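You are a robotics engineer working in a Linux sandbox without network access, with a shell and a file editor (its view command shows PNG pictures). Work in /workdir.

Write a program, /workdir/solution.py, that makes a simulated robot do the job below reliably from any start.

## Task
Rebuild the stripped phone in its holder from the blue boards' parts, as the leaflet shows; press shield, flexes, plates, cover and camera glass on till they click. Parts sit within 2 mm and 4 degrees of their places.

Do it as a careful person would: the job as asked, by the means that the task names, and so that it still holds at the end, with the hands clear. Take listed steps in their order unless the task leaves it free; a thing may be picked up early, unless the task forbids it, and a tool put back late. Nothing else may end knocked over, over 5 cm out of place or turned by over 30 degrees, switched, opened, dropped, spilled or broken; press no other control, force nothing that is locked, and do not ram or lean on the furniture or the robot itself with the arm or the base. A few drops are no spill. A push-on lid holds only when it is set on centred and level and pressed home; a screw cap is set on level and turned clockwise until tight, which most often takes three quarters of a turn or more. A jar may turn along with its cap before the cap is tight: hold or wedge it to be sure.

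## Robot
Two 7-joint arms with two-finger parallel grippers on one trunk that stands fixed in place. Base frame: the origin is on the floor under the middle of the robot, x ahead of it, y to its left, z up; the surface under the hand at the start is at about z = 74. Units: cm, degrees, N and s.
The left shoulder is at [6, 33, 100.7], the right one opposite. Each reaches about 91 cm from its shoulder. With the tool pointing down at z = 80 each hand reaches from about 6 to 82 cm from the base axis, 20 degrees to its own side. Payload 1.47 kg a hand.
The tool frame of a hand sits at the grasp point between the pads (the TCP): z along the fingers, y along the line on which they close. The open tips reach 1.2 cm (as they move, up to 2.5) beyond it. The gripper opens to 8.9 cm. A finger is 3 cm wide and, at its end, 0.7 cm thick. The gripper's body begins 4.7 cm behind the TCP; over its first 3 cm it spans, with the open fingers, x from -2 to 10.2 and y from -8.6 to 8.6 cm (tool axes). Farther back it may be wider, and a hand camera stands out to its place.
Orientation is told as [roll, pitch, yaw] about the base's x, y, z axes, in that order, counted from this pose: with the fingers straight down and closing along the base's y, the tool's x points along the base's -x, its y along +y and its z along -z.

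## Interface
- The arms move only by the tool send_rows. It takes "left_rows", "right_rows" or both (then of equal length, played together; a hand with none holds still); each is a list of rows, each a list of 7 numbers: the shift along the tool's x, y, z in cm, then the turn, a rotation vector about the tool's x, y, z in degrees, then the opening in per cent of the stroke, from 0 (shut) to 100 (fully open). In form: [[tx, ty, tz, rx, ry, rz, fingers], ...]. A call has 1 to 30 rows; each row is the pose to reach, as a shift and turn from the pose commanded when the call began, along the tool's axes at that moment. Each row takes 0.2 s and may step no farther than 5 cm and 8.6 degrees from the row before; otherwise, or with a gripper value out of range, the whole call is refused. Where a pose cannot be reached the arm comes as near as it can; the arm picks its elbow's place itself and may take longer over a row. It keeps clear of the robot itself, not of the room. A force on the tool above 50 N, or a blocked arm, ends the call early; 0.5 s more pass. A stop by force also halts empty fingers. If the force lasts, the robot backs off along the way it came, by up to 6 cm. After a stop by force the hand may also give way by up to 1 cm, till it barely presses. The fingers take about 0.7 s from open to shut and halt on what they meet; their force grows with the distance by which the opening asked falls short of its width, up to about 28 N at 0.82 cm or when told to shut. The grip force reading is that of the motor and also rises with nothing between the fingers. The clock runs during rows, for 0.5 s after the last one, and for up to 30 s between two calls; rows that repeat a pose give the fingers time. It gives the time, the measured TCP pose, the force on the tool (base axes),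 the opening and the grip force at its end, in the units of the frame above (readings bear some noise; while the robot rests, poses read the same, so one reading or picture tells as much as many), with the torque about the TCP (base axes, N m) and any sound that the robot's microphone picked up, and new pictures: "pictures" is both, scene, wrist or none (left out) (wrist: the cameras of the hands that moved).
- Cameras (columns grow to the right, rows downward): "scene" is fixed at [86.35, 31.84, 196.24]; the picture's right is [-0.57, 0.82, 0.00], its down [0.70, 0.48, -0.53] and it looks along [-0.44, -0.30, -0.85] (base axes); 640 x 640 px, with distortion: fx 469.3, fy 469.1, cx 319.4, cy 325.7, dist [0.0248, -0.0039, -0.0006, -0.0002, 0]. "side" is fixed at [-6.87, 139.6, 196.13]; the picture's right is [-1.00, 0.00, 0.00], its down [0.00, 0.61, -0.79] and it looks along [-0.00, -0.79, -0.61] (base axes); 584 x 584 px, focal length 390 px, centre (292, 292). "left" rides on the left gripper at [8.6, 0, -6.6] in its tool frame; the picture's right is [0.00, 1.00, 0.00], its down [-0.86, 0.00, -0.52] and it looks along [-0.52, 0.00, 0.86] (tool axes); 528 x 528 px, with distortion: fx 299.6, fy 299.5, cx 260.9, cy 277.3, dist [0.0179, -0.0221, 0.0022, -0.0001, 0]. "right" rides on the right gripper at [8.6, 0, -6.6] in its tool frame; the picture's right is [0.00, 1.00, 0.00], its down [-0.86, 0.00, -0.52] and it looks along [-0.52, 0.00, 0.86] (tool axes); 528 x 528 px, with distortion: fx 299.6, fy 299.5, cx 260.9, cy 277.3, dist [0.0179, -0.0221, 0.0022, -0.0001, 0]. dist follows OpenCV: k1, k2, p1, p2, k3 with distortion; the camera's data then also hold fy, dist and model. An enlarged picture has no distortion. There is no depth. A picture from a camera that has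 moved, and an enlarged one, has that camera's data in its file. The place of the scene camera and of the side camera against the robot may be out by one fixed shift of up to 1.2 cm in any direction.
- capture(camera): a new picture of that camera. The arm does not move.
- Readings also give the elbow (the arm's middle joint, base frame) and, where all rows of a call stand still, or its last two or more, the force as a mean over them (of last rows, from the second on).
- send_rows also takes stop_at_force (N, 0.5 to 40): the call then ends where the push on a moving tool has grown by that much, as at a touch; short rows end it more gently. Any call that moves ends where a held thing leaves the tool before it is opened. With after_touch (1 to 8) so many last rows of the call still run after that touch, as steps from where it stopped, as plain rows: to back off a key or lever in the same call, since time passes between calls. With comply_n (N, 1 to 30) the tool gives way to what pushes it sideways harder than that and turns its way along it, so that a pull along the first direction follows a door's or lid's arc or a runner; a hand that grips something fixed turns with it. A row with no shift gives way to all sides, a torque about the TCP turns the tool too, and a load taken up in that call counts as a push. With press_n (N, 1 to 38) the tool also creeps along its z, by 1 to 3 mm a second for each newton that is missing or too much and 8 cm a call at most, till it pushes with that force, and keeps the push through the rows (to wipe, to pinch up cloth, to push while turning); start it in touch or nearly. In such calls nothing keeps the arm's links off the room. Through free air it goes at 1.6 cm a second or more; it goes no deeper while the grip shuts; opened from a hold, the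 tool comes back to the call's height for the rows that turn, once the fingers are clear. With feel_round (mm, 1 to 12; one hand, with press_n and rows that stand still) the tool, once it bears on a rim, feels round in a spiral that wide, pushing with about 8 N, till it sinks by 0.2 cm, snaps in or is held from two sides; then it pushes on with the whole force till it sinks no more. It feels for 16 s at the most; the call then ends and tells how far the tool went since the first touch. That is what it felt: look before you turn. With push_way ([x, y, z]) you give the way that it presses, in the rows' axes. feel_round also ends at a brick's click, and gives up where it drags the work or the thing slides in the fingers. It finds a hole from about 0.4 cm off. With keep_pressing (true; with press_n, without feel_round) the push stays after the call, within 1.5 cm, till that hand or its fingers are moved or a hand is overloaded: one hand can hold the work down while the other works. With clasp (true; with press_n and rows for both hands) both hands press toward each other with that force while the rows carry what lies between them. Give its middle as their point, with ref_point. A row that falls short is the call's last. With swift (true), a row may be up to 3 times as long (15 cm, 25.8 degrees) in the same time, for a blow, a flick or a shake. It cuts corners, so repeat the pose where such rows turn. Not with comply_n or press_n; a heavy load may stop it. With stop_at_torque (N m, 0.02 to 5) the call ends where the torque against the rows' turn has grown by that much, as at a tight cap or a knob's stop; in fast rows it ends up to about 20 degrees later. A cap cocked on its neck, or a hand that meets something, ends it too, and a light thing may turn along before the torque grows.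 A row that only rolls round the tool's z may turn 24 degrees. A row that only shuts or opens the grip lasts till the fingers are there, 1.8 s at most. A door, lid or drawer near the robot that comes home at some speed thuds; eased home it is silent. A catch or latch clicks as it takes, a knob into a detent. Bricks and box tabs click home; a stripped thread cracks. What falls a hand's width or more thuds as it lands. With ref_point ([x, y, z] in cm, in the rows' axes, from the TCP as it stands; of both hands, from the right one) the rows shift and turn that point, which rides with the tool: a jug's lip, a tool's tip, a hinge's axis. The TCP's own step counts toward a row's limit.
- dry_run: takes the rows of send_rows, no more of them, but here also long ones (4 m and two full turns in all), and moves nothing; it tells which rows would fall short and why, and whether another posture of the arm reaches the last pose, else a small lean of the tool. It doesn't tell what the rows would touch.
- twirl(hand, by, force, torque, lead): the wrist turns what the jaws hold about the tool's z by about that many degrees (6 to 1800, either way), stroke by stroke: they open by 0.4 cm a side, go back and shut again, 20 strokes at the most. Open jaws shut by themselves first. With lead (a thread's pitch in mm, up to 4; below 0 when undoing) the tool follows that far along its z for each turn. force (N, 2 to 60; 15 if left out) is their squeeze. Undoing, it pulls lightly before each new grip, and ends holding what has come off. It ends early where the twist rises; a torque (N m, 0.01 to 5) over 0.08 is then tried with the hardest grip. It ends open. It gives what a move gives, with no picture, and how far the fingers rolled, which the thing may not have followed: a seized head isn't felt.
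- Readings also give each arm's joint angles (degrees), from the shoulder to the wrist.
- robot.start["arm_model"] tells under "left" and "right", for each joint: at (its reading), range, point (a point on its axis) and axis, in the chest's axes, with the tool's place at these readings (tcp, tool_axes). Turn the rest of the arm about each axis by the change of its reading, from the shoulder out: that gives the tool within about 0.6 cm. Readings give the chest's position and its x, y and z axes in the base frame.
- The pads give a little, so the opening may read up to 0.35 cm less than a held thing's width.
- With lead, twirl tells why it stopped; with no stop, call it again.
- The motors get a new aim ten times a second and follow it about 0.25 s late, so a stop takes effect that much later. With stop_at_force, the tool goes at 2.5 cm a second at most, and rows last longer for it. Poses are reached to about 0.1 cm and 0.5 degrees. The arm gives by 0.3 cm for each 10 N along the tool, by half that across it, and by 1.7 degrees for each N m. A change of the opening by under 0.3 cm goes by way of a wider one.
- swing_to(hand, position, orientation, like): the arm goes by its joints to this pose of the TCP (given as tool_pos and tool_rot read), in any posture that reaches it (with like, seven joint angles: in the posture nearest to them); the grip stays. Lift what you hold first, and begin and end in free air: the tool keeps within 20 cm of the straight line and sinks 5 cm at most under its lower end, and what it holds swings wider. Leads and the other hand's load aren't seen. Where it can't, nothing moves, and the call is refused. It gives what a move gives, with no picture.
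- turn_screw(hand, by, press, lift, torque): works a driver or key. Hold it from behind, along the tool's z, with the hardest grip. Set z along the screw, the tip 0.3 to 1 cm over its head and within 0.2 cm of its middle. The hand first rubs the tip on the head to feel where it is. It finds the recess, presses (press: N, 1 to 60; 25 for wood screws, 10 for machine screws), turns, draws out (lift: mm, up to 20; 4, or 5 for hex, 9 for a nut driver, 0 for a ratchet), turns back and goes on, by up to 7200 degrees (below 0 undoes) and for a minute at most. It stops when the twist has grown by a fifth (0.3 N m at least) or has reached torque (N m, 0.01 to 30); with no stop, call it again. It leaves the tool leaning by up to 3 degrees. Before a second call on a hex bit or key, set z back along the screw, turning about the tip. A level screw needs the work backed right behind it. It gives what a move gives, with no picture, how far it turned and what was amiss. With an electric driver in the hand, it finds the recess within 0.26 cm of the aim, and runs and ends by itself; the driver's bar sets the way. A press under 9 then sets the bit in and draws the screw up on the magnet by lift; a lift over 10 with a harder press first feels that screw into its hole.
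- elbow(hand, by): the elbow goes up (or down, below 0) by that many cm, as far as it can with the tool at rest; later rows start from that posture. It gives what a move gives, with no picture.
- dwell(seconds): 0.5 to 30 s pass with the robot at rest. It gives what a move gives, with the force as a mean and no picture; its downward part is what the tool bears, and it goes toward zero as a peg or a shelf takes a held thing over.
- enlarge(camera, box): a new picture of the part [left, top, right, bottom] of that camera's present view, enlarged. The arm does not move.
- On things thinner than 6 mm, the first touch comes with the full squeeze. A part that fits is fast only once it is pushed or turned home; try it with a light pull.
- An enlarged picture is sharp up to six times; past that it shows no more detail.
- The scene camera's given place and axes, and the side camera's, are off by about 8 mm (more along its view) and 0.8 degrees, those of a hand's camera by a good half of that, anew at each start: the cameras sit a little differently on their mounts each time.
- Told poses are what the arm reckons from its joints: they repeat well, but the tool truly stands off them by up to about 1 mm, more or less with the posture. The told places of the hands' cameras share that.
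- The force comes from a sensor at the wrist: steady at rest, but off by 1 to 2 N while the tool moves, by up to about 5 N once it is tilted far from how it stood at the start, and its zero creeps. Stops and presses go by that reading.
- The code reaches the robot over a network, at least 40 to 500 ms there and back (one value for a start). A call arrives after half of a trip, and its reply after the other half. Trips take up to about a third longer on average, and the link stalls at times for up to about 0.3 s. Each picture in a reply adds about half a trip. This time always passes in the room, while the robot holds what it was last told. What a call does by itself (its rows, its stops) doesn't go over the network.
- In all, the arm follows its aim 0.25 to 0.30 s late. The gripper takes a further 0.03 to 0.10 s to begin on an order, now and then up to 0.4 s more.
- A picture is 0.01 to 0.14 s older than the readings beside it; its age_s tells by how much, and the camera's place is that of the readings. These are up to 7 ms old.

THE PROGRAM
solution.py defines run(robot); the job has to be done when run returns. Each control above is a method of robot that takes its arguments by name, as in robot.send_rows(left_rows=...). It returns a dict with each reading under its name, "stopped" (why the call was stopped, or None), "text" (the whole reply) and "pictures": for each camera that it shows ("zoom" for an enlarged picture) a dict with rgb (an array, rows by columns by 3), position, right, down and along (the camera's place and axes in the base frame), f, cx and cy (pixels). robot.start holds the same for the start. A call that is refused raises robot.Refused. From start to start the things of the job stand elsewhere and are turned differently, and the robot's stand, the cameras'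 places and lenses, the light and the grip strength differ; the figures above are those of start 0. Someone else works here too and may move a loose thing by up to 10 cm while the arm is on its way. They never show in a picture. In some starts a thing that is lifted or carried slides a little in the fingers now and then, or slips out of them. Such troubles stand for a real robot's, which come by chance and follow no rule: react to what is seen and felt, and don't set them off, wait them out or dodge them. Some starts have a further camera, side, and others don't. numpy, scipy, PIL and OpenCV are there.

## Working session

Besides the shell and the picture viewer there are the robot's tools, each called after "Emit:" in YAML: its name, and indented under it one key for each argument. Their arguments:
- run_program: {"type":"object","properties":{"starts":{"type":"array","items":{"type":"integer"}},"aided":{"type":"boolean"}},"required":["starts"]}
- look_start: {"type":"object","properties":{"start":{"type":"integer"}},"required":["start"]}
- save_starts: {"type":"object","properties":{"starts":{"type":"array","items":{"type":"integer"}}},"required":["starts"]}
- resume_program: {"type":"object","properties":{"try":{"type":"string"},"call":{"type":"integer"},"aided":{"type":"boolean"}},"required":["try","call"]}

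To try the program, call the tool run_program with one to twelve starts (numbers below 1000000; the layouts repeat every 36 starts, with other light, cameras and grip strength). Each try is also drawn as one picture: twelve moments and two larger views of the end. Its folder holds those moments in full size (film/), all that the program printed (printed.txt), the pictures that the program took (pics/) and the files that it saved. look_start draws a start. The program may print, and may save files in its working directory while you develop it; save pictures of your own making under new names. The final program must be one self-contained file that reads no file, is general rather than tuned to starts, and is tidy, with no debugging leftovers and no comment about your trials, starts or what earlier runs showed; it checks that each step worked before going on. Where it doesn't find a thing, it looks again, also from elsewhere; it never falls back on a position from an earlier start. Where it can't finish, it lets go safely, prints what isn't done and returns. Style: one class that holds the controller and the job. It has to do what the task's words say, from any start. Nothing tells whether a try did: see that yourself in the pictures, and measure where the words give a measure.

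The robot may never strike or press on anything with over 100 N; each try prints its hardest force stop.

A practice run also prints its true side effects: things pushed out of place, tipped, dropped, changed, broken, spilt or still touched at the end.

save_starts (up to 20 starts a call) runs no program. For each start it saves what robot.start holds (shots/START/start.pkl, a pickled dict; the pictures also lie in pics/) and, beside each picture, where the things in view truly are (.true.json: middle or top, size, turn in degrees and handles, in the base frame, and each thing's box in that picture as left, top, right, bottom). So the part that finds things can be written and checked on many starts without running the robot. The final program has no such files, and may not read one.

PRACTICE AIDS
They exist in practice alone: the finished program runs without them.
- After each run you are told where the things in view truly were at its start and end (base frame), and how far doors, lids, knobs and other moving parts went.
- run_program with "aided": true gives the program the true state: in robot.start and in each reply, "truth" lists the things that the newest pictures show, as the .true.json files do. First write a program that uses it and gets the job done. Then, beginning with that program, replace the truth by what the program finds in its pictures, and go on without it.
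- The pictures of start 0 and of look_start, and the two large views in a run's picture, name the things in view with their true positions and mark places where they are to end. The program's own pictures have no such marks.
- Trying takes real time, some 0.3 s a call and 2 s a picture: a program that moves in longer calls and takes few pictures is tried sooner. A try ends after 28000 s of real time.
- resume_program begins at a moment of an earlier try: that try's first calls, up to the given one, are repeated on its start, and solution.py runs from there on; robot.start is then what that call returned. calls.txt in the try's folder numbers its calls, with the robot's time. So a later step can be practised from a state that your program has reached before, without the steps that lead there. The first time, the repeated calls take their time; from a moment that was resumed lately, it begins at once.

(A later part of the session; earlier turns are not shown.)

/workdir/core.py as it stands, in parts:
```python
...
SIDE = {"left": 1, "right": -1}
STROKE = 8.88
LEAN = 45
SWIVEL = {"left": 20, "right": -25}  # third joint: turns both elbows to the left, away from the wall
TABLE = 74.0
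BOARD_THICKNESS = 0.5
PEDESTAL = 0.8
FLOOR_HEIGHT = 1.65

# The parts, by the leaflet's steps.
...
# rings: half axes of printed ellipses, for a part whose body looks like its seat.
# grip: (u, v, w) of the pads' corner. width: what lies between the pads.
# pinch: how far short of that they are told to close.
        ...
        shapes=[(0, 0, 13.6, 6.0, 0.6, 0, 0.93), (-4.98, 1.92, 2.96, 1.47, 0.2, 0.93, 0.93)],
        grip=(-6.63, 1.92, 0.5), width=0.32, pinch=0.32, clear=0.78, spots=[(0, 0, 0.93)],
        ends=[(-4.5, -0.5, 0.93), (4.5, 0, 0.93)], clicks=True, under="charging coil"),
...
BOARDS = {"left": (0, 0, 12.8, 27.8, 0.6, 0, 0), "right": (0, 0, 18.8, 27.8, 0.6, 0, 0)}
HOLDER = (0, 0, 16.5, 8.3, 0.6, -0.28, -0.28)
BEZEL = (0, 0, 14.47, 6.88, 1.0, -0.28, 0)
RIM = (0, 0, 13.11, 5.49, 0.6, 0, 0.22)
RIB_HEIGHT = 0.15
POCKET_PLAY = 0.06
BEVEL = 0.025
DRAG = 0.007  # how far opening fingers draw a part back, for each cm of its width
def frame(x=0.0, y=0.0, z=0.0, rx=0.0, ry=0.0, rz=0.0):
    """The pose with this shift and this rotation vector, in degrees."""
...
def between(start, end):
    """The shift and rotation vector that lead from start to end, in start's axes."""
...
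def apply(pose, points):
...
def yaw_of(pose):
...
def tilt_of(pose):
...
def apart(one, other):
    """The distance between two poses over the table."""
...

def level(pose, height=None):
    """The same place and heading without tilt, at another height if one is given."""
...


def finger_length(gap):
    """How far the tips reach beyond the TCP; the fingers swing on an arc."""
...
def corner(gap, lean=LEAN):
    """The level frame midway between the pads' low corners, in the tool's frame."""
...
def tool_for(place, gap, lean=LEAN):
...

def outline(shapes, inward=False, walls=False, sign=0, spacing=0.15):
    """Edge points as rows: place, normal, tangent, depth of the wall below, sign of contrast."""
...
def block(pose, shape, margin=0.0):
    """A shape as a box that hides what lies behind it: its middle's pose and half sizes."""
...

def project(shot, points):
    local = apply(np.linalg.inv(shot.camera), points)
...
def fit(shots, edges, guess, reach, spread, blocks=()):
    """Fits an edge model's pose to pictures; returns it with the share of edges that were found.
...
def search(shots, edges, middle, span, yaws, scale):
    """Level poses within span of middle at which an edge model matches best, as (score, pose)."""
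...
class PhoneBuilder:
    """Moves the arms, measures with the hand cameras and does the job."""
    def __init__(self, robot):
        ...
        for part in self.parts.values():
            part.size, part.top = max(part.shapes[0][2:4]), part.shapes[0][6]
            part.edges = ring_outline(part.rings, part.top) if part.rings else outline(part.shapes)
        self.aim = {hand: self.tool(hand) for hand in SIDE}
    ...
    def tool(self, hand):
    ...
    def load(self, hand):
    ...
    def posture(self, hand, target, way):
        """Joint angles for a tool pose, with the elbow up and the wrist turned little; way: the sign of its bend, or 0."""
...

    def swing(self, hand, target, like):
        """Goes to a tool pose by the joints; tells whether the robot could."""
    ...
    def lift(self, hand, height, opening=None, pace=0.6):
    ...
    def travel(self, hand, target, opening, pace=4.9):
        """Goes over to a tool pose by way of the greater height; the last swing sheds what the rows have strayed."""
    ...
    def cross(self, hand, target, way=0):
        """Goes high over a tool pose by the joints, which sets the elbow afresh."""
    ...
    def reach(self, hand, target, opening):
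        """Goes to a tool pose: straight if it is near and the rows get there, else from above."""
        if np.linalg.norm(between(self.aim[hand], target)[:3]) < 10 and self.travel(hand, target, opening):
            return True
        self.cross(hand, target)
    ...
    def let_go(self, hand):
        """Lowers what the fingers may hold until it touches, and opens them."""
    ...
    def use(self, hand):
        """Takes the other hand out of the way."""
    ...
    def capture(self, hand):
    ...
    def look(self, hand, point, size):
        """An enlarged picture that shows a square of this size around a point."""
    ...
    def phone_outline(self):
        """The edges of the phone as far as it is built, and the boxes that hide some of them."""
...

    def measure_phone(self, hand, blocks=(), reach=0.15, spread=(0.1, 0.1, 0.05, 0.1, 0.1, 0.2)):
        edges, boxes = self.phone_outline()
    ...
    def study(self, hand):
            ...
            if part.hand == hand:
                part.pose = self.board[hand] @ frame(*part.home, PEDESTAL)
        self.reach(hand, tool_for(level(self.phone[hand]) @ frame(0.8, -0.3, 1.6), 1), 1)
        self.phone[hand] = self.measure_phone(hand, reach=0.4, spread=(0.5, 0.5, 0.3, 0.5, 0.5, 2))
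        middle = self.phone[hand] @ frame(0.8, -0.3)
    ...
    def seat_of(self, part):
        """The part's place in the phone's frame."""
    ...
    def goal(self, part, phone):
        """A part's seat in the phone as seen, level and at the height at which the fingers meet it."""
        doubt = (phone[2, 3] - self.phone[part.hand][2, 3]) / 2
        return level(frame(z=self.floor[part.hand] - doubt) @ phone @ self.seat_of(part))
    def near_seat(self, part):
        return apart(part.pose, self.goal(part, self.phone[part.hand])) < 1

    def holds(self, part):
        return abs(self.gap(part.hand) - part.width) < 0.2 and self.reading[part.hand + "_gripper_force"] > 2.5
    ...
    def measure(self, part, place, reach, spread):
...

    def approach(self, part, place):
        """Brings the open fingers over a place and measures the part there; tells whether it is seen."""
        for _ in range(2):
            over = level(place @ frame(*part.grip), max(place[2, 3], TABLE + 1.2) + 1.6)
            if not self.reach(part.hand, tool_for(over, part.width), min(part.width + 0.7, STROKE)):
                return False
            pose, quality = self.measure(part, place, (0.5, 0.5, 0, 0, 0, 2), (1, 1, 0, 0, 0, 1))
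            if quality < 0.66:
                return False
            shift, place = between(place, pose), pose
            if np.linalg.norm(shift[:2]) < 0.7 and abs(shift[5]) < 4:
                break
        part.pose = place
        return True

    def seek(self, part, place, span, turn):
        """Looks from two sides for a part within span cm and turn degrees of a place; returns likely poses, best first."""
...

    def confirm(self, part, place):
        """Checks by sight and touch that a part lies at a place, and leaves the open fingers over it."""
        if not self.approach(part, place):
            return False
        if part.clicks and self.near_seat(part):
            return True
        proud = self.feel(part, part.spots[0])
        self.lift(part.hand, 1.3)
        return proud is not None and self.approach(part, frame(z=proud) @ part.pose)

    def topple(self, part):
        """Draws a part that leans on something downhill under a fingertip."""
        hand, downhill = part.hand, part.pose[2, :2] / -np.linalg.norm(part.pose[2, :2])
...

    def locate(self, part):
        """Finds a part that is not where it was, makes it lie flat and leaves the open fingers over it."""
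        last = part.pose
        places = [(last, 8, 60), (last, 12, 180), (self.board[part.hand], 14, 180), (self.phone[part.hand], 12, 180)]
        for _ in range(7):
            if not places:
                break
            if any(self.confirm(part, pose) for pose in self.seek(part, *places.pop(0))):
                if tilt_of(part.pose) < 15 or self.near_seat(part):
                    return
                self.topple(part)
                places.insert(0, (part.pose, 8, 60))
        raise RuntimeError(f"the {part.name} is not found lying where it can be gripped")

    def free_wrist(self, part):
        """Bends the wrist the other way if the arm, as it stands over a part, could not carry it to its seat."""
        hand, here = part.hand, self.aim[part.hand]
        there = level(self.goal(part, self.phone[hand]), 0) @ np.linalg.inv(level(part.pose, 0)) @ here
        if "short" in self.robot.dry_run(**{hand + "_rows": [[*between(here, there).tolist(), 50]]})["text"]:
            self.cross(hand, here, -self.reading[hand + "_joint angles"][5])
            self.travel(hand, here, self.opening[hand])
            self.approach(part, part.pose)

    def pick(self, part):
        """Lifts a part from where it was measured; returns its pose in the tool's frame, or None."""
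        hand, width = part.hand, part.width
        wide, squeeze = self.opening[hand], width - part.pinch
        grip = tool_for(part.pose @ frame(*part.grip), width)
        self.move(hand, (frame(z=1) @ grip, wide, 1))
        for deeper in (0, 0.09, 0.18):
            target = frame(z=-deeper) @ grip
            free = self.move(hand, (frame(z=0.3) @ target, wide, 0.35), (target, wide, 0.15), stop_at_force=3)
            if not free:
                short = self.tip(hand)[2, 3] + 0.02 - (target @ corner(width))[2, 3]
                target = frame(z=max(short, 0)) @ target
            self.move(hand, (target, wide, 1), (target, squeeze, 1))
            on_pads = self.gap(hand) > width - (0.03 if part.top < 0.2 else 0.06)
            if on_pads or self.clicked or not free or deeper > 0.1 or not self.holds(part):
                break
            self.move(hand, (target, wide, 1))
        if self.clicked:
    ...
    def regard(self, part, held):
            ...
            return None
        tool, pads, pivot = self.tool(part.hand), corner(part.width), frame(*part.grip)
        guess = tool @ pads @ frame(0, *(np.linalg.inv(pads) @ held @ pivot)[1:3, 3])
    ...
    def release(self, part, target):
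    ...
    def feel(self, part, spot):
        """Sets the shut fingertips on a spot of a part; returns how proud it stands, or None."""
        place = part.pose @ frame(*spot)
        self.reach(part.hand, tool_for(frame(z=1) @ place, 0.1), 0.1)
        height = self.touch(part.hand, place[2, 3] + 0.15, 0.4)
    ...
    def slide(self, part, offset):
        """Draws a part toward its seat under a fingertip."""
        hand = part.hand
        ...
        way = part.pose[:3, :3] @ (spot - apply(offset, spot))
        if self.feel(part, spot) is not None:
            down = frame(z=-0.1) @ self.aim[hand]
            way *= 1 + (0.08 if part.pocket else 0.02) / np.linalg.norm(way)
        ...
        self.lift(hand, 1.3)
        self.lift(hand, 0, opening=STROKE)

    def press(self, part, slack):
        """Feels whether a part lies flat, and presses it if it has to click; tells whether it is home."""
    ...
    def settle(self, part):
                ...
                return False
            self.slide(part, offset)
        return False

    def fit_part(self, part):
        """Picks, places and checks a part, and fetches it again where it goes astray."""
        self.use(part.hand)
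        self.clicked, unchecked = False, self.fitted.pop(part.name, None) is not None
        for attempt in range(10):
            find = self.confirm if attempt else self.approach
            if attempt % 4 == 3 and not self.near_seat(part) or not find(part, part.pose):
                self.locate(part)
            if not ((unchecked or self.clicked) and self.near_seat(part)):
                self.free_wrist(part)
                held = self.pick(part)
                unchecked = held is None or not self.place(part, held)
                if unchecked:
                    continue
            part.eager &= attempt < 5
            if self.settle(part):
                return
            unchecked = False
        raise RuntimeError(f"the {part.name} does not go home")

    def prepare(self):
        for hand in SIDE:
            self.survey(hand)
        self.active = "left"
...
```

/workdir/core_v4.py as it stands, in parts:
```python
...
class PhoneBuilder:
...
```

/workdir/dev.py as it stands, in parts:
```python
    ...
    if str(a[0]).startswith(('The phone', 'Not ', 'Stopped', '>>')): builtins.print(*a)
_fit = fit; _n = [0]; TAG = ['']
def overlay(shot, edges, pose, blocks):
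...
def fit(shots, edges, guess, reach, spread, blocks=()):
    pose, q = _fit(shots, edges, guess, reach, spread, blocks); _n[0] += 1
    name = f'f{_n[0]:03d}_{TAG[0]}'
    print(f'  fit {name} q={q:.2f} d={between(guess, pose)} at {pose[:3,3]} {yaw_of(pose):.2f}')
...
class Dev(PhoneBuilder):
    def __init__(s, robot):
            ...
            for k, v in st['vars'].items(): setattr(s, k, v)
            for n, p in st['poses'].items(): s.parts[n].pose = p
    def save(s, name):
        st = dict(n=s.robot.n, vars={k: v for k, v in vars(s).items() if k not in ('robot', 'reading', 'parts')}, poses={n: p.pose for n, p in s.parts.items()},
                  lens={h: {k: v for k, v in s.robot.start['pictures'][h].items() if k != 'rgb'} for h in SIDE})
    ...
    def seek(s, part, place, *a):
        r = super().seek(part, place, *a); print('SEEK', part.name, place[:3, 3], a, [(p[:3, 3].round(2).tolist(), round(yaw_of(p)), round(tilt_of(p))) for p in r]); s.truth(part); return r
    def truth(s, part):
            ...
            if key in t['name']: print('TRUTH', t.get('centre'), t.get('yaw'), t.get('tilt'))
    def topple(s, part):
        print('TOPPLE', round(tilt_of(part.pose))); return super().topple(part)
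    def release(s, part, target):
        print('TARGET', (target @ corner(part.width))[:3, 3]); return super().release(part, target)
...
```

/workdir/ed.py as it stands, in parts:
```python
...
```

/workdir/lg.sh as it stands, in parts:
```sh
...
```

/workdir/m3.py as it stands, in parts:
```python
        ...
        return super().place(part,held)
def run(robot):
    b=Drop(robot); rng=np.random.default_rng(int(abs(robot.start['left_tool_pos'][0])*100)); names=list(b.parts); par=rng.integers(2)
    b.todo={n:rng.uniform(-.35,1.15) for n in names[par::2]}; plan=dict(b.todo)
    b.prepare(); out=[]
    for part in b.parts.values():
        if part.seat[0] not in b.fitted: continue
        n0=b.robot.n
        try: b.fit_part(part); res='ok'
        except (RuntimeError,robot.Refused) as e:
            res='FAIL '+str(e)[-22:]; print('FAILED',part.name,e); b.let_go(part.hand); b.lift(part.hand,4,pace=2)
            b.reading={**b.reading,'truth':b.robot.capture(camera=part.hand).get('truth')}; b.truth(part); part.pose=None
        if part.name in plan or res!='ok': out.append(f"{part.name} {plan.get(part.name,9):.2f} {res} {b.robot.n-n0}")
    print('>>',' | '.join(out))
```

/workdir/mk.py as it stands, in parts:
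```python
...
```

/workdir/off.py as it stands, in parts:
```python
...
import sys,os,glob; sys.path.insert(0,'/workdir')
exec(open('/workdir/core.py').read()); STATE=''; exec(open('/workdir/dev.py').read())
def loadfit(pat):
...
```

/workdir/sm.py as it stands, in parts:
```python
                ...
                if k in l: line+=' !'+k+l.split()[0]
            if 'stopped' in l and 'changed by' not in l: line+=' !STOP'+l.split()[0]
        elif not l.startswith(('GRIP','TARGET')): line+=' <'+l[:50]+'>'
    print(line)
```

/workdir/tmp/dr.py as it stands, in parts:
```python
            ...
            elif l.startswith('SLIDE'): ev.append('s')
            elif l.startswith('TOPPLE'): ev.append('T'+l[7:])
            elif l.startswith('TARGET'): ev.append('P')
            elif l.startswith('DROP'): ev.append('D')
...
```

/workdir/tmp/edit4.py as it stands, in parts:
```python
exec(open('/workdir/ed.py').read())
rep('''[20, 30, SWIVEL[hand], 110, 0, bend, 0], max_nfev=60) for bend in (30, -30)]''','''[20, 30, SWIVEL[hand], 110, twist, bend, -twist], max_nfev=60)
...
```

```bash
cd /workdir; cat > tmp/e1.py <<'E'
exec(open('/workdir/ed.py').read())
rep('''def level(pose, height=None):''','''def heading_of(pose):
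    """How far a pose is turned from the phone's way, in which a hand leans straight outward."""
    return (yaw_of(pose) + 270) % 360 - 180


def level(pose, height=None):''')
rep('''def outline(shapes, inward=False''','''def hand_points(width):
    """Points on the underside of the open fingers and of the gripper's body, in the pads' frame."""
    points = [(side * (width / 2 + out), along, abs(along) + rise) for side in (-1, 1) for along in np.linspace(-2, 2, 21)
              for out, rise in ((0.1, 0), (0.55, 0), (1.0, 0), (1.7, 0.75))]
    return np.array([*points, (8.6, -5.4, 4.2), (-8.6, -5.4, 4.2)])


def outline(shapes, inward=False''')
rep('''def project(shot, points):''','''def headroom(points, table, blocks):
    """How far the points keep above the table and the level boxes that stand on it."""
    ground = np.full(len(points), table)
    for pose, half in blocks:
        over = (abs((points - pose[:3, 3]) @ pose[:3, :2]) < half[:2] + 0.1).all(1)
        ground[over] = np.maximum(ground[over], pose[2, 3] + half[2])
    return (points[:, 2] - ground).min()


def project(shot, points):''')
rep('''            part.size, part.top = max(part.shapes[0][2:4]), part.shapes[0][6]
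''','''            part.size, part.top, part.grip, part.tried = max(part.shapes[0][2:4]), part.shapes[0][6], frame(*part.grip), []
''')
rep('''        if np.linalg.norm(between(self.aim[hand], target)[:3]) < 10 and self.travel(hand, target, opening):
''','''        distance, turn = np.linalg.norm(between(self.aim[hand], target).reshape(2, 3), axis=1)
        if distance < 10 and turn < 40 and self.travel(hand, target, opening):
''')
method('measure_phone','''
    def measure_phone(self, hand, blocks=(), near=True):
        """Where the phone appears from the arm's present posture; near: it was measured closely before."""
        edges, boxes = self.phone_outline()
        guess = self.phone[hand]
        boxes = [*((guess @ pose, half) for pose, half in boxes), *blocks]
        shots, results = [self.look(hand, guess[:3, 3], 17)], [(guess, 0.45)]
        if not near:
            results.append(fit(shots, edges, guess, (0.4, 0.4, 0, 0, 0, 1.6), (0.5, 0.5, 0.3, 0.5, 0.5, 2), boxes))
        else:
            results.append(fit(shots, edges, guess, (0.15, 0.15, 0, 0, 0, 0.6), (0.1, 0.1, 0.05, 0.1, 0.1, 0.2), boxes))
        if results[1][1] < 0.75:
            pose, quality = fit(shots, edges, guess, (0.5, 0.5, 0.5, 0, 0, 0), (0.3, 0.3, 0.3, 0.1, 0.1, 0.5), boxes)
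            results.append((pose, quality - 0.08))
        return max(results, key=lambda result: result[1])[0]
''')
rep("self.measure_phone(hand, reach=0.4, spread=(0.5, 0.5, 0.3, 0.5, 0.5, 2))","self.measure_phone(hand, near=False)")
rep("part.pose = self.board[hand] @ frame(*part.home, PEDESTAL)","part.pose = part.pedestal = self.board[hand] @ frame(*part.home, PEDESTAL)")
rep("doubt = (phone[2, 3] - self.phone[part.hand][2, 3]) / 2","doubt = np.clip((phone[2, 3] - self.phone[part.hand][2, 3]) / 2, -0.05, 0.05)")
rep("return apart(part.pose, self.goal(part, self.phone[part.hand])) < 1","return np.linalg.norm((part.pose - self.goal(part, self.phone[part.hand]))[:3, 3]) < 1.1")
rep('''    def holds(self, part):''','''    def table(self, hand):
        return self.board[hand][2, 3] - BOARD_THICKNESS

    def holds(self, part):''')
method('approach','''
    def approach(self, part, place):
        """Brings the open fingers over a place and measures the part there; returns how well it is seen, or 0."""
        for _ in range(2):
            over = outward(place @ part.grip, max(place[2, 3], TABLE + 1.2) + 1.6)
            if not self.reach(part.hand, tool_for(over, part.width), min(part.width + 0.7, STROKE)):
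                return 0
            pose, quality = self.measure(part, place, (0.5, 0.5, 0, 0, 0, 2), (1, 1, 0, 0, 0, 1))
            if quality < 0.66:
                return 0
            shift, place = between(place, pose), pose
            if np.linalg.norm(shift[:2]) < 0.7 and abs(shift[5]) < 4:
                break
        part.pose = place
        return quality
''')
rep('''def finger_length(gap):''','''def outward(pose, height=None):
    """The same place without tilt, turned no farther than a hand can follow at ease."""
    return frame(*level(pose, height)[:3, 3], rz=np.clip(heading_of(pose), -EASY_TURN, EASY_TURN) - 90)


def finger_length(gap):''')
rep('''LEAN = 45
''','''LEAN = 45
EASY_TURN = 48
SHOULDER = (6, 33, 0)  # the left one, from the chest
WRIST = (0, -18.4, 20.5)  # in the pads' frame
WRIST_REACH = 70
WALL = -39  # the wrist keeps to the left of this
''')
method('confirm','''
    def confirm(self, part, place):
        """Checks by sight and touch that a part lies at a place, and leaves the open fingers over it."""
        quality = self.approach(part, place)
        if not quality:
            return False
        if quality > 0.8 and (tilt_of(part.pose) > 8 or part.clicks and self.near_seat(part)):
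            return True
        proud = self.feel(part, part.spots[0] if part.pocket else (0, 0, part.top))
        self.lift(part.hand, 1.3)
        return proud is not None and self.approach(part, frame(z=proud * (tilt_of(part.pose) <= 8)) @ part.pose) > 0
''')
method('topple','')
method('locate','''
    def locate(self, part):
        """Finds a part that is not where it was and leaves the open fingers over it."""
        last = part.pose
        for place in ((last, 8, 60), (last, 12, 180), (self.board[part.hand], 14, 180), (self.phone[part.hand], 12, 180)):
            if any(self.confirm(part, pose) for pose in self.seek(part, *place)):
                return
        raise RuntimeError(f"the {part.name} is not found lying where it can be gripped")

    def obstacles(self, part):
        """Boxes round all that stands on the table but this part."""
        phone = self.phone[part.hand]
        boxes = [block(phone, HOLDER), block(phone, BEZEL), *(block(self.board[hand], BOARDS[hand]) for hand in SIDE)]
        boxes += [(phone @ pose, half) for pose, half in self.phone_outline()[1]]
        for other in self.parts.values():
            boxes.append(block(other.pedestal, (0, 0, *0.75 * np.array(other.shapes[0][2:4]), 0, 0, 0)))
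            if other is not part and other.name not in self.fitted:
                boxes += [block(other.pose, shape) for shape in other.shapes]
        return boxes

    def best_grip(self, part):
        """The pads' frame and width that suit a part where it lies: the usual ones, unless others have more room."""
        _, _, length, breadth, radius, bottom, top = part.shapes[0]
        depth, boxes = part.grip[2, 3], self.obstacles(part)
        shallow = part.pose @ frame(z=max(top - 0.25, bottom + 0.05, depth) - depth)
        shoulder = self.reading["chest position"] + np.multiply(SHOULDER, SIDE[part.hand] ** np.arange(3))
        grips = [(part.grip, part.width, -0.3)]
        for turn, width, side in ((0, length, breadth), (90, breadth, length), (-90, breadth, length), (180, length, breadth)):
            grips += [(frame(rz=turn) @ frame(0, share * (side - 2 * radius), depth, rx=roll), width, 0.3 * abs(share) - roll / 400)
                      for share in (0, -0.2, 0.2, -0.4, 0.4) for roll in (0, -20, -40) if width + 0.7 < STROKE]

        def cost(grip, width, bother):
            pads = shallow @ grip
            room, wrist = headroom(apply(pads, hand_points(width)), self.table(part.hand), boxes), apply(pads, WRIST)
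            strain = [np.linalg.norm(wrist - shoulder) - WRIST_REACH, WALL - wrist[1], abs(heading_of(pads)) / 10 - 11]
            failures = sum(np.exp(-np.linalg.norm(between(grip, tried) / [1, 1, 1, 30, 30, 30])) for tried in part.tried)
            return bother + abs(heading_of(pads)) / 600 + sum(np.clip(strain, 0, None)) + 0.2 * failures - min(3 * room + 0.15, room / 2, 0.1)

        grip, width, _ = min(grips, key=lambda entry: cost(*entry))
        part.tried.append(grip)
        return grip, width
''')
rep("grip = tool_for(part.pose @ frame(*part.grip), width)","grip = tool_for(part.pose @ part.grip, width)")
rep("corner(part.width), frame(*part.grip)","corner(part.width), part.grip")
method('place','''
    def carry(self, part, held, place, height):
        """Carries a part to a height over a place; returns its pose in the tool's frame, or notes where it may have fallen."""
        hand, start = part.hand, part.pose
        part.pose, hover = place, frame(z=height) @ place @ np.linalg.inv(held)
        if not self.travel(hand, hover, self.opening[hand], 3):
            if not self.holds(part):
                here = level(self.tool(hand) @ held, start[2, 3])
                part.pose = frame(*(start - here)[:3, 3] * min(6 / (apart(start, here) + 1e-6), 1)) @ here
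                return None
            if not (self.cross(hand, hover) and self.travel(hand, hover, self.opening[hand], 3)) and self.holds(part):
                raise RuntimeError(f"the {hand} hand does not get the {part.name} to its place")
        return self.regard(part, held)

    def place(self, part, held):
        """Carries a part to its seat and lets it go; tells whether it got there."""
        hand, height = part.hand, 1.2 - part.shapes[0][5] - 0.6 * self.seat_of(part)[2, 3]
        held = self.carry(part, held, self.goal(part, self.phone[hand]), height)
        if held is None:
            return False
        phone = self.measure_phone(hand, [block(self.tool(hand) @ held, part.shapes[0], 0.05)])
        drop = max(part.clear - (np.linalg.inv(held) @ corner(part.width))[2, 3], 0.02)
        self.release(part, self.goal(part, phone) @ frame(0, DRAG * part.width, drop) @ np.linalg.inv(held))
        return True

    def set_aside(self, part):
        """Lays a part flat on the clear table before the holder if it lies badly for its usual grip; tells whether it does."""
        grip, width = self.best_grip(part)
        if grip is part.grip and tilt_of(part.pose) < 6 and abs(heading_of(part.pose)) < EASY_TURN:
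            return False
        hand, loose = part.hand, Record(**{**vars(part), "grip": grip, "width": width})
        over = frame(z=max(TABLE + 1.2 - part.pose[2, 3], 0) + 1.6) @ tool_for(part.pose @ grip, width)
        if not self.reach(hand, over, width + 0.7):
            return True
        pose, quality = self.measure(part, part.pose, (0.4, 0.4, 0, 0, 0, 2), (0.5, 0.5, 0, 0, 0, 1))
        loose.pose = pose if quality > 0.66 else part.pose
        held = self.pick(loose)
        if held is not None:
            inward = (90 - SIDE[hand] * round(yaw_of(grip))) % 360 - 90
            yaw = SIDE[hand] * (inward - np.clip(inward, -40, 100)) - 90
            spot = frame(*apply(self.phone[hand], CLEARING)[:2], self.table(hand) - min(part.shapes[0][5], 0), rz=yaw)
            held = self.carry(loose, held, spot, 3.5 + 0.1 * part.size)
        if held is not None:
            drop = max(self.table(hand) - (spot @ np.linalg.inv(held) @ corner(width))[2, 3], 0) + 0.08
            self.release(loose, frame(z=drop) @ spot @ np.linalg.inv(held))
            part.tried.clear()
        part.pose = loose.pose
        return True
''')
rep('''RIB_HEIGHT = 0.15
''','''CLEARING = (0, -11, 0)  # free table between the boards, in the phone's frame
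RIB_HEIGHT = 0.15
''')
rep('''        place = part.pose @ frame(*spot)
''','''        place = outward(part.pose @ frame(*spot))
''')
rep('''        """Draws a part toward its seat under a fingertip."""''','''        """Draws a part toward its seat under a fingertip; tells whether it was felt."""''')
rep('''        if self.feel(part, spot) is not None:
            down =''','''        felt = self.feel(part, spot) is not None
        if felt:
            down =''')
rep('''        self.lift(hand, 0, opening=STROKE)
''','''        self.lift(hand, 0, opening=STROKE)
        return felt
''')
rep('''            self.slide(part, offset)
        return False''','''            if not self.slide(part, offset):
                break
        return False''')
method('fit_part','''
    def fit_part(self, part):
        """Picks, places and checks a part, and fetches it again where it goes astray."""
        self.use(part.hand)
        self.clicked, unchecked = False, self.fitted.pop(part.name, None) is not None
        for attempt in range(14):
            find = self.confirm if attempt else self.approach
            if attempt % 4 == 3 and not self.near_seat(part) or not find(part, part.pose):
                self.locate(part)
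            if not ((unchecked or self.clicked) and self.near_seat(part)):
                unchecked = True
                if (attempt or apart(part.pose, part.pedestal) > 0.7) and self.set_aside(part):
                    continue
                self.free_wrist(part)
                held = self.pick(part)
                if held is None or not self.place(part, held):
                    continue
            part.eager &= attempt < 7
            if self.settle(part):
                return
            unchecked = False
        raise RuntimeError(f"the {part.name} does not go home")
''')
save()
E
python3 tmp/e1.py && grep -n "shoulder = " core.py
```

```text
810:        shoulder = self.reading["chest position"] + np.multiply(SHOULDER, SIDE[part.hand] ** np.arange(3))
```

```bash
cd /workdir; cat > tmp/reach.py <<'E'
exec(open('/workdir/tmp/clear.py').read().split('def room')[0])
st=pickle.load(open('shots/0/start.pkl','rb'))
b=PhoneBuilder(Record(start=st))
def stretch(hand,pads,w=1):
    x,y,z=apply(np.linalg.inv(tool_for(pads,w)),np.add(st['chest position'],(6,33*SIDE[hand],0)))
    return np.hypot(np.hypot(x,y)-7.6,z+24.7)
out=[]
for s,v in seen.items():
    b.fitted={'phone':np.eye(4)}
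    for p in b.parts.values():
        seat=b.seat_of(p); b.fitted[p.name]=seat
        for nm,pose in (('board',v['board'][p.hand]@frame(*p.home,PEDESTAL)),('seat',v['phone'][p.hand]@seat)):
            out.append((round(stretch(p.hand,pose@p.grip,p.width),1),round(apply(pose@p.grip,WRIST)[1],1),s,p.name,nm))
print(sorted(out)[-6:]); print(sorted(out,key=lambda o:o[1])[:4])
def fk(hand,ang):
    model=st['arm_model'][hand]; chest,tool=frame(*st['chest position']),frame(*model['tcp']); chest[:3,:3],tool[:3,:3]=np.transpose(st['chest axes']),np.transpose(model['tool_axes'])
    pose=chest
    for point,axis,turn in zip(np.array(model['point']),np.array(model['axis']),np.array(ang)-model['at']): pose=pose@frame(*point,*(axis*turn))@frame(*-point)
    return pose@tool
rng=np.random.default_rng(0); R=[]
for i in range(70):
    hand=['left','right'][i%2]; pads=frame(rng.uniform(58,78),rng.uniform(-9,25)*SIDE[hand],75,rz=-90+rng.uniform(-110,110))@frame(rx=rng.choice([0,-20,-40]))
    T=tool_for(pads,1); a=b.posture(hand,T,0); R.append((round(stretch(hand,pads),1),round(np.linalg.norm(between(fk(hand,a),T)[:3]),2),hand[0],round(heading_of(pads)),np.round(a).astype(int).tolist()))
for r in sorted(R):
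    if 56<r[0]<69 or (r[1]>.3 and r[0]<60): print(r)
E
python3 tmp/reach.py
```

```text
[(np.float64(61.9), np.float64(10.1), 29, 'back cover', 'seat'), (np.float64(61.9), np.float64(10.2), 10, 'back cover', 'seat'), (np.float64(61.9), np.float64(10.3), 4, 'back cover', 'seat'), (np.float64(62.0), np.float64(10.3), 23, 'back cover', 'seat'), (np.float64(65.0), np.float64(15.1), 30, 'back cover', 'seat'), (np.float64(65.1), np.float64(15.1), 2, 'back cover', 'seat')]
[(np.float64(38.8), np.float64(-38.9), 4, 'headphone jack', 'board'), (np.float64(37.3), np.float64(-38.5), 0, 'headphone jack', 'board'), (np.float64(33.8), np.float64(-38.0), 25, 'headphone jack', 'board'), (np.float64(28.8), np.float64(-37.4), 27, 'headphone jack', 'board')]
(np.float64(56.9), np.float64(0.05), 'r', -29, [24, 50, -21, 80, 17, 49, 28])
(np.float64(57.3), np.float64(0.05), 'l', -34, [6, 54, 16, 79, -11, 25, -12])
(np.float64(58.2), np.float64(0.05), 'r', 63, [35, 52, -21, 75, 25, 53, -55])
(np.float64(58.7), np.float64(0.05), 'l', 105, [12, 52, 17, 73, -20, 61, 138])
(np.float64(58.7), np.float64(0.05), 'r', 80, [43, 53, -21, 73, 25, 55, -64])
(np.float64(59.2), np.float64(0.05), 'l', 77, [9, 53, 17, 71, -21, 59, 107])
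(np.float64(59.4), np.float64(0.06), 'r', 26, [37, 55, -21, 70, 21, 53, -13])
(np.float64(59.8), np.float64(0.07), 'l', 64, [28, 60, 15, 66, -59, 78, 126])
(np.float64(60.2), np.float64(0.06), 'r', -56, [24, 57, -21, 67, 15, 57, 60])
(np.float64(60.3), np.float64(0.06), 'r', 84, [44, 57, -21, 66, 25, 58, -64])
(np.float64(60.4), np.float64(0.06), 'r', -95, [49, 56, -21, 66, 15, 64, 123])
(np.float64(60.6), np.float64(0.06), 'l', 41, [7, 57, 16, 65, -21, 58, 69])
(np.float64(61.2), np.float64(0.07), 'l', 95, [14, 58, 17, 62, -20, 65, 128])
(np.float64(62.1), np.float64(0.08), 'l', -57, [3, 62, 17, 57, -13, 60, -40])
(np.float64(62.5), np.float64(0.09), 'l', -101, [5, 68, 20, 54, 31, 62, -104])
(np.float64(62.9), np.float64(0.1), 'r', -101, [35, 68, -23, 52, -16, 88, 126])
(np.float64(63.2), np.float64(0.11), 'l', 38, [19, 65, 17, 50, -21, 65, 73])
(np.float64(63.8), np.float64(0.13), 'r', -57, [37, 68, -21, 45, 16, 69, 80])
(np.float64(63.9), np.float64(0.13), 'r', -104, [41, 68, -22, 45, 2, 86, 132])
(np.float64(64.1), np.float64(0.15), 'l', -9, [1, 69, 17, 42, -17, 65, 4])
(np.float64(64.5), np.float64(0.19), 'l', 6, [24, 71, 17, 39, -20, 68, 41])
(np.float64(64.5), np.float64(0.2), 'r', 69, [27, 72, -21, 37, 25, 70, -56])
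(np.float64(64.5), np.float64(0.21), 'r', -26, [47, 79, -24, 37, -24, 52, 85])
(np.float64(64.7), np.float64(0.27), 'l', 86, [33, 76, 15, 34, -50, 100, 131])
(np.float64(67.0), np.float64(1.94), 'r', 75, [28, 82, -17, 24, 40, 62, -62])
(np.float64(68.6), np.float64(3.14), 'l', 101, [20, 79, 12, 23, -32, 92, 127])
```

```bash
cd /workdir; for r in 028_start66 028_start74; do J=1 W=200 ./lg.sh $r 'back cover' | head -22; done; python3 - <<'E'
import pickle,glob,numpy as np
for s in (0,2,5,9,14,30,31,33):
    st=pickle.load(open(f'/workdir/shots/{s}/start.pkl','rb')); print(s,st['chest position'],st['chest axes'][0], st['arm_model']['right']['point'][0])
E
ls runs | grep -E "start(2|30|38|66|74)$"
```

```text
== back cover: state 429 t=542.7
#430 r [72.952 6.763 84.924] yaw -88.9 gap 0.0 23.1N F [-0.9, 0.1, -0.4] E [24 -15 116] J [49 48 -22 80 -30 19 65] 
#431 r [80.687 -12.901 84.146] yaw -111.3 gap 0.0 22.1N F [-0.7, 0.4, -0.2] E [28 -20 116] J [36 50 -23 78 -33 25 74] 
#432 r [80.705 -13.12 76.894] yaw -111.4 gap 1.01 0.0N F [-0.4, 0.5, -0.2] E [29 -19 112] J [36 58 -26 77 -34 19 79] 
#433 r [80.695 -13.09 76.894] yaw -111.4 gap 1.01 0.1N F [-0.5, 0.6, -0.2] E [29 -19 112] J [36 58 -26 77 -34 20 79] 
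 fit f098_back_cover q=1.00 d=[-0.001 0.039 0. 0. 0. -0.062] at [76.487 -18.574 75.275] -111.55
#435 DRY {'stopped': None, 'text': 'every row is in reach'}
#436 r [80.796 -13.086 76.774] yaw -111.3 gap 1.01 0.0N F [-0.6, 0.5, -0.2] E [30 -19 112] J [36 58 -26 76 -34 20 79] 
#437 r [80.755 -13.14 75.804] yaw -111.4 gap 1.01 0.1N F [-0.3, 0.4, 0.0] E [30 -18 112] J [36 60 -26 76 -34 19 80] 
#438 r [80.721 -13.131 75.829] yaw -111.4 gap 0.32 25.4N F [-0.2, 0.4, -0.1] E [30 -18 112] J [36 60 -26 76 -34 19 80] 
#439 r [80.738 -13.105 78.878] yaw -111.3 gap 0.32 25.4N F [-0.3, 0.1, -0.6] E [29 -19 113] J [36 56 -25 77 -34 21 78] 
GRIP back cover [-6.618 1.938 0.555]
#440 r [76.394 15.023 77.381] yaw -89.7 gap 0.32 24.8N F [-0.5, 0.5, -0.4] E [29 -14 98] J [42 84 -13 24 -27 41 60] 
#441 r [76.424 15.127 77.51 ] yaw -89.6 gap 0.32 24.9N F [-1.0, 0.1, 0.7] E [29 -14 98] J [42 85 -12 23 -27 41 60] 
 fit f099_back_cover q=0.89 d=[0.003 0.008 0. 0.177 -0.075 -0.048] at [76.414 15.124 77.456] -89.69
 fit f100_back_cover q=0.82 d=[-0.073 0.017 0.012 0.009 -0.007 0.211] at [74.519 8.522 75.612] -89.82
TARGET [76.431 15.161 76.428]
#444 r [76.279 15.03 76.479] yaw -89.7 gap 0.32 24.5N F [-0.2, 0.9, -0.6] E [28 -13 99] J [48 85 -32 29 -4 36 55] 
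#445 r [76.441 15.142 77.675] yaw -89.6 gap 2.2 0.0N F [-0.3, 0.4, -0.5] E [28 -13 99] J [47 85 -33 26 -2 39 54] 
 fit f101_back_cover q=0.83 d=[-0.001 0.002 0.033 -0.006 -0.017 0.194] at [74.504 8.45 75.634] -89.84
 fit f102_back_cover q=0.93 d=[0.098 -0.045 -0.016 0. -0. 0.36 ] at [74.46 8.353 75.718] -89.48
RESULT back cover [0.098 -0.045 0.36 ]
== back cover: state 513 t=633.8
#514 r [73.068 6.846 85.025] yaw -89.5 gap 0.0 22.1N F [0.3, -0.3, -1.2] E [24 -15 116] J [50 49 -23 80 -30 20 65] 
#515 r [81.422 -7.773 84.225] yaw -83.0 gap 0.0 22.1N F [0.0, 0.0, -1.0] E [28 -20 115] J [35 51 -20 82 9 6 12] 
#516 r [81.573 -7.771 76.976] yaw -83.0 gap 0.99 0.0N F [0.2, 0.3, -0.8] E [30 -19 111] J [34 59 -19 80 10 0 14] 
#517 r [81.473 -7.822 76.904] yaw -83.0 gap 0.99 0.1N F [-0.1, -0.2, -1.2] E [30 -19 111] J [34 59 -19 80 10 0 13] 
 fit f124_back_cover q=1.00 d=[0.131 -0.017 0. 0. 0. 0.065] at [80.354 -14.728 75.304] -82.87
#519 DRY {'stopped': None, 'text': 'every row is in reach'}
#520 r [81.413 -7.932 76.774] yaw -83.0 gap 0.99 0.0N F [-0.2, -0.1, -1.1] E [30 -19 111] J [34 59 -19 80 10 -1 13] 
#521 r [81.463 -7.932 75.724] yaw -83.0 gap 0.99 0.2N F [0.1, -0.2, -1.2] E [30 -19 111] J [34 61 -18 80 10 -1 14] 
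#522 r [81.439 -7.935 75.748] yaw -83.0 gap 0.32 25.2N F [0.0, -0.5, -1.0] E [30 -19 111] J [34 61 -18 80 10 -1 14] 
#523 r [81.389 -7.954 78.868] yaw -82.9 gap 0.32 25.2N F [-0.1, -0.3, -1.5] E [30 -19 113] J [34 57 -19 81 10 1 13] 
GRIP back cover [-6.606 1.92 0.445]
#524 r [76.389 15.119 77.249] yaw -90.1 gap 0.32 25.2N F [0.3, -0.4, -1.3] E [28 -14 98] J [48 88 -43 24 10 40 52] 
#525 r [76.369 15.129 77.349] yaw -90.1 gap 0.32 25.5N F [0.4, -0.4, -1.3] E [29 -14 97] J [47 89 -43 21 10 41 52] 
 fit f125_back_cover q=0.95 d=[0.003 -0.017 0. 0.234 -0.116 0.333] at [76.351 15.126 77.405] -89.75
 fit f126_back_cover q=0.92 d=[0.009 -0.036 0.032 0.008 -0.009 0.05 ] at [74.444 8.515 75.723] -89.90
TARGET [76.373 15.152 76.483]
#528 r [76.23 15.035 76.467] yaw -90.2 gap 0.32 25.5N F [0.0, -0.2, -1.3] E [28 -13 98] J [48 88 -40 25 6 39 53] 
#529 r [76.387 15.02 77.764] yaw -90.3 gap 2.2 0.0N F [0.1, -0.1, -1.1] E [28 -13 98] J [48 86 -40 25 6 40 52] 
 fit f127_back_cover q=0.82 d=[0.032 -0.017 0.016 -0.007 -0.013 0.085] at [74.463 8.493 75.707] -89.87
 fit f128_back_cover q=0.99 d=[0.034 -0.042 -0.071 0. -0. 0.24 ] at [74.421 8.458 75.736] -89.63
RESULT back cover [0.034 -0.042 0.24 ]
0 [-0.0, 0.01, 100.71] [1.0, -0.0002, 0.0] [6.0, -33.0, 0.0]
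2 [-0.01, 0.0, 100.68] [1.0, -0.0002, 0.0] [6.0, -33.0, 0.0]
5 [0.01, 0.01, 100.71] [1.0, -0.0002, 0.0] [6.0, -33.0, 0.0]
9 [-0.01, -0.01, 100.7] [1.0, -0.0002, 0.0] [6.0, -33.0, 0.0]
14 [-0.01, 0.01, 100.69] [1.0, 0.0, 0.0] [6.0, -33.0, 0.0]
30 [-0.01, -0.0, 100.7] [1.0, -0.0002, 0.0] [6.0, -33.0, 0.0]
31 [0.01, 0.01, 100.7] [1.0, -0.0002, 0.0] [6.0, -33.0, 0.0]
33 [0.01, -0.0, 100.69] [1.0, -0.0002, 0.0] [6.0, -33.0, 0.0]
021_start2
023_start30
026_start2
028_start66
028_start74
```

```bash
cd /workdir; cat > tmp/e2.py <<'E'
exec(open('/workdir/ed.py').read())
rep('''EASY_TURN = 48
SHOULDER = (6, 33, 0)  # the left one, from the chest
WRIST = (0, -18.4, 20.5)  # in the pads' frame
WRIST_REACH = 70
WALL = -39  # the wrist keeps to the left of this
''','''EASY_TURN = 55
SHOULDER = {"left": (6, 33, 0), "right": (6, -33, 0)}  # from the chest
ARM_REACH, WRIST_OFFSET, HAND_LENGTH = 64, 7.6, 24.7
WALL = -40  # the wrist keeps to the left of this
''')
method('outward','',indent='')
rep('''    def swing(self, hand, target, like):''','''    def strain(self, hand, pads):
        """By how much a pose of the pads overstretches the arm, nears the wall or turns the hand backward."""
        wrist = tool_for(pads, 1) @ frame(z=-HAND_LENGTH)
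        x, y, z = apply(np.linalg.inv(wrist), np.add(self.reading["chest position"], SHOULDER[hand]))
        stretch = np.hypot(np.hypot(x, y) - WRIST_OFFSET, z)
        return np.clip([stretch - ARM_REACH, WALL - wrist[1, 3], abs(heading_of(pads)) / 10 - 11], 0, None).sum()

    def at_ease(self, hand, pose, height=None):
        """The same place without tilt, turned as much like the pose as the arm follows with ease."""
        yaws = np.clip(heading_of(pose), -EASY_TURN, EASY_TURN) * np.array([1, 0.5, 0]) - 90
        return min((frame(*level(pose, height)[:3, 3], rz=yaw) for yaw in yaws), key=lambda pads: self.strain(hand, pads) // 2)

    def swing(self, hand, target, like):''')
rep("over = outward(place @ part.grip,","over = self.at_ease(part.hand, place @ part.grip,")
rep("place = outward(part.pose @ frame(*spot))","place = self.at_ease(part.hand, part.pose @ frame(*spot))")
rep('''        shoulder = self.reading["chest position"] + np.multiply(SHOULDER, SIDE[part.hand] ** np.arange(3))
''','')
rep('''            room, wrist = headroom(apply(pads, hand_points(width)), self.table(part.hand), boxes), apply(pads, WRIST)
            strain = [np.linalg.norm(wrist - shoulder) - WRIST_REACH, WALL - wrist[1], abs(heading_of(pads)) / 10 - 11]
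''','''            room = headroom(apply(pads, hand_points(width)), self.table(part.hand), boxes)
''')
rep('''            return bother + abs(heading_of(pads)) / 600 + sum(np.clip(strain, 0, None)) + 0.2 * failures - min(3 * room + 0.15, room / 2, 0.1)
''','''            bother += abs(heading_of(pads)) / 600 + self.strain(part.hand, pads) + 0.2 * failures
            return bother - min(3 * room + 0.15, room / 2, 0.1)
''')
rep("self.strain(hand, pads) // 2","self.strain(hand, pads)")
rep("grip=(-6.63, 1.92, 0.5), width=0.32","grip=(-6.63, 1.92, 0.5, 5), width=0.32")
rep("# grip: (u, v, w) of the pads' corner. width","# grip: (u, v, w) of the pads' corner, and any further lean. width")
save()
d=open('/workdir/dev.py').read()
d=d.replace('''    def topple(s, part):
        print('TOPPLE', round(tilt_of(part.pose))); return super().topple(part)
''','''    def best_grip(s, part):
        g, w = super().best_grip(part)
        _, _, _, _, _, bottom, top = part.shapes[0]; depth = part.grip[2, 3]
        pads = part.pose @ frame(z=max(top - 0.25, bottom + 0.05, depth) - depth) @ g
        print('CHOICE', part.name, 'usual' if g is part.grip else (round(yaw_of(g)), g[:3, 3].round(2).tolist(), round(tilt_of(g))), 'room', round(headroom(apply(pads, hand_points(w)), s.table(part.hand), s.obstacles(part)), 2),
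              'strain', round(s.strain(part.hand, pads), 1), 'part', part.pose[:3, 3].round(2), round(yaw_of(part.pose)), round(tilt_of(part.pose))); s.truth(part)
        return g, w
''')
d=d.replace('''        r = super().seek(part, place, *a); print(''','''        QUIET[0] = True; r = super().seek(part, place, *a); QUIET[0] = False
        if LAST: cv2.imwrite(f'seek{s.robot.n}.jpg', np.hstack([overlay(x, outline(part.shapes), r[0] if r else place, ()) for x in LAST[0]]), [1, 80])
        print(''')
d=d.replace("_fit = fit; _n = [0]; TAG = ['']","_fit = fit; _n = [0]; TAG = ['']; QUIET = [False]; LAST = []")
d=d.replace("    pose, q = _fit(shots, edges, guess, reach, spread, blocks); _n[0] += 1\n","    pose, q = _fit(shots, edges, guess, reach, spread, blocks); LAST[:] = [shots]\n    if QUIET[0]: return pose, q\n    _n[0] += 1\n")
d=d.replace("poses={n: p.pose for n, p in s.parts.items()},","poses={n: p.pose for n, p in s.parts.items()}, peds={n: getattr(p, 'pedestal', None) for n, p in s.parts.items()},")
d=d.replace("            for n, p in st['poses'].items(): s.parts[n].pose = p\n","            for n, p in st['poses'].items(): s.parts[n].pose = p; s.parts[n].pedestal = s.board[s.parts[n].hand] @ frame(*s.parts[n].home, PEDESTAL)\n")
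open('/workdir/dev.py','w').write(d)
E
python3 tmp/e2.py; cat > tmp/bg.py <<'E'
exec(open('/workdir/tmp/clear.py').read().split('def room')[0])
import time
st=pickle.load(open('shots/0/start.pkl','rb'))
def mk(v):
    b=PhoneBuilder(Record(start=st)); b.board=v['board']; b.phone=v['phone']; b.floor=v['floor']
    for p in b.parts.values(): p.pose=p.pedestal=b.board[p.hand]@frame(*p.home,PEDESTAL)
    return b
def show(b,p):
    g,w=b.best_grip(p); _,_,_,_,_,bottom,top=p.shapes[0]; depth=p.grip[2,3]; sh=p.pose@frame(z=max(top-.25,bottom+.05,depth)-depth)
    rm=lambda g,w: round(headroom(apply(sh@g,hand_points(w)),b.table(p.hand),b.obstacles(p)),2)
    return ('usual' if g is p.grip else (round(yaw_of(g)),g[:2,3].round(2).tolist(),round(tilt_of(g))), float(rm(g,w)), float(rm(p.grip,p.width)), round(float(b.strain(p.hand,sh@g)),1))
if __name__=='__main__':
  for s in (4,30):
    b=mk(seen[s]); t=time.time()
    for p in b.parts.values():
        a=show(b,p); p.tried.clear(); p.pose=b.goal(p,b.phone[p.hand]); print(s,p.name,a,show(b,p)); b.fitted[p.name]=b.seat_of(p)
    print(time.time()-t)
E
python3 tmp/bg.py
```

```text
4 main board ('usual', 0.85, 0.85, 0.0) ('usual', 0.07, 0.07, 0.0)
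4 dock board ('usual', 0.85, 0.85, 0.0) ('usual', -0.17, -0.17, 0.0)
4 front camera ('usual', 1.05, 1.05, 0.0) ('usual', 0.08, 0.08, 0.0)
4 ear speaker ('usual', 1.0, 1.0, 0.0) ('usual', 0.02, 0.02, 0.0)
4 wide camera ('usual', 1.15, 1.15, 0.0) ('usual', 0.36, 0.36, 0.0)
4 main camera ('usual', 1.15, 1.15, 0.0) ((-90, [0.0, 0.0], 0), -0.06, -0.22, 0.0)
4 coin motor ('usual', 0.95, 0.95, 0.0) ('usual', 0.21, 0.21, 0.0)
4 headphone jack ('usual', 1.06, 1.06, 0.0) ('usual', -0.12, -0.12, 0.0)
4 speaker box ('usual', 1.05, 1.05, 0.0) ('usual', 0.02, 0.02, 0.0)
4 battery ('usual', 1.0, 1.0, 0.0) ('usual', 0.03, 0.03, 0.0)
4 chip shield ('usual', 0.72, 0.72, 0.0) ((0, [0.0, -0.33], 0), 0.02, -0.18, 0.0)
4 charging coil ('usual', 0.85, 0.85, 0.0) ('usual', -0.02, -0.02, 0.0)
4 battery flex ('usual', 0.85, 0.85, 0.0) ('usual', -0.07, -0.07, 0.0)
4 long flex ('usual', 0.85, 0.85, 0.0) ('usual', 0.33, 0.33, 0.0)
4 dock plate ('usual', 0.85, 0.85, 0.0) ('usual', 0.19, 0.19, 0.0)
4 board plate ('usual', 0.85, 0.85, 0.0) ('usual', 0.23, 0.23, 0.0)
4 back cover ('usual', 1.43, 1.43, 0.0) ('usual', 0.14, 0.14, 0.0)
4 camera glass ('usual', 0.98, 0.98, 0.0) ('usual', 0.06, 0.06, 0.0)
2.0855071544647217
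30 main board ('usual', 0.85, 0.85, 0.0) ('usual', 0.07, 0.07, 0.0)
30 dock board ('usual', 0.85, 0.85, 0.0) ('usual', -0.12, -0.12, 0.0)
30 front camera ('usual', 1.05, 1.05, 0.0) ('usual', 0.06, 0.06, 0.0)
30 ear speaker ('usual', 1.0, 1.0, 0.0) ('usual', 0.02, 0.02, 0.0)
30 wide camera ('usual', 1.15, 1.15, 0.0) ('usual', 0.38, 0.38, 0.0)
30 main camera ('usual', 1.15, 1.15, 0.0) ((-90, [0.0, 0.0], 0), -0.05, -0.22, 0.0)
30 coin motor ('usual', 0.95, 0.95, 0.0) ('usual', 0.2, 0.2, 0.0)
30 headphone jack ('usual', 1.06, 1.06, 0.0) ('usual', -0.09, -0.09, 0.0)
30 speaker box ('usual', 1.05, 1.05, 0.0) ('usual', 0.08, 0.08, 0.0)
30 battery ('usual', 1.0, 1.0, 0.0) ('usual', 0.09, 0.09, 0.0)
30 chip shield ('usual', 0.72, 0.72, 0.0) ((0, [0.0, -0.33], 0), 0.02, -0.18, 0.0)
30 charging coil ('usual', 0.85, 0.85, 0.0) ('usual', 0.06, 0.06, 0.0)
30 battery flex ('usual', 0.85, 0.85, 0.0) ('usual', 0.01, 0.01, 0.0)
30 long flex ('usual', 0.85, 0.85, 0.0) ('usual', 0.33, 0.33, 0.0)
30 dock plate ('usual', 0.85, 0.85, 0.0) ('usual', 0.18, 0.18, 0.0)
30 board plate ('usual', 0.85, 0.85, 0.0) ('usual', 0.23, 0.23, 0.0)
30 back cover ('usual', 1.43, 1.43, 0.0) ('usual', 0.11, 0.11, 0.1)
30 camera glass ('usual', 0.98, 0.98, 0.0) ('usual', 0.07, 0.07, 0.0)
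2.112032651901245
```

```bash
cd /workdir; python3 - <<'E'
exec(open('/workdir/ed.py').read())
rep("grips = [(part.grip, part.width, -0.3)]","grips = [(part.grip, part.width, -0.7 if self.near_seat(part) else -0.25)]")
save()
s=open('m3.py').read()
s=s[:s.index('def run(robot)')]+'''def run(robot):
    b=Drop(robot); rng=np.random.default_rng(int(abs(robot.start['left_tool_pos'][0])*100)+SEED); names=list(b.parts); late=rng.random()<LATE
    b.todo={n:rng.uniform(.1,1.02) for n in (names[10:] if late else names[:10])}; plan=dict(b.todo)
    b.prepare(); out=[]; fails=0
    for part in b.parts.values():
        if part.seat[0] not in b.fitted: continue
        if not late and part.name not in plan or late and fails>1: break
        n0=b.robot.n
        try: b.fit_part(part); res='ok'
        except (RuntimeError,robot.Refused) as e:
            fails+=1; res='FAIL '+str(e)[-22:]; print('FAILED',part.name,e); b.let_go(part.hand); b.lift(part.hand,4,pace=2)
            b.reading={**b.reading,'truth':b.robot.capture(camera=part.hand).get('truth')}; b.truth(part); part.pose=frame(0,0,0)
        if part.name in plan or res!='ok': out.append(f"{part.name[:9]} {res} {b.robot.n-n0}")
    print('>>',' | '.join(out))
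SEED=1; LATE=.6
'''
open('m4.py','w').write(s)
t=open('tmp/dr.py').read().replace("            elif l.startswith('TOPPLE'): ev.append('T'+l[7:])\n","            elif l.startswith('CHOICE'): ev.append('u' if 'usual' in l else 'C'+re.search(r'\\((-?\\d+)',l).group(1))\n")
open('tmp/dr.py','w').write(t)
s=open('sm.py').read().replace("if 'stopped' in l and 'changed by' not in l:","if 'stopped' in l and 'changed by' not in l and ' DRY ' not in l:").replace("('GRIP','TARGET')","('GRIP','TARGET','TRUTH')")
open('sm.py','w').write(s)
E
python3 mk.py m4.py
```

```text
(no output)
```

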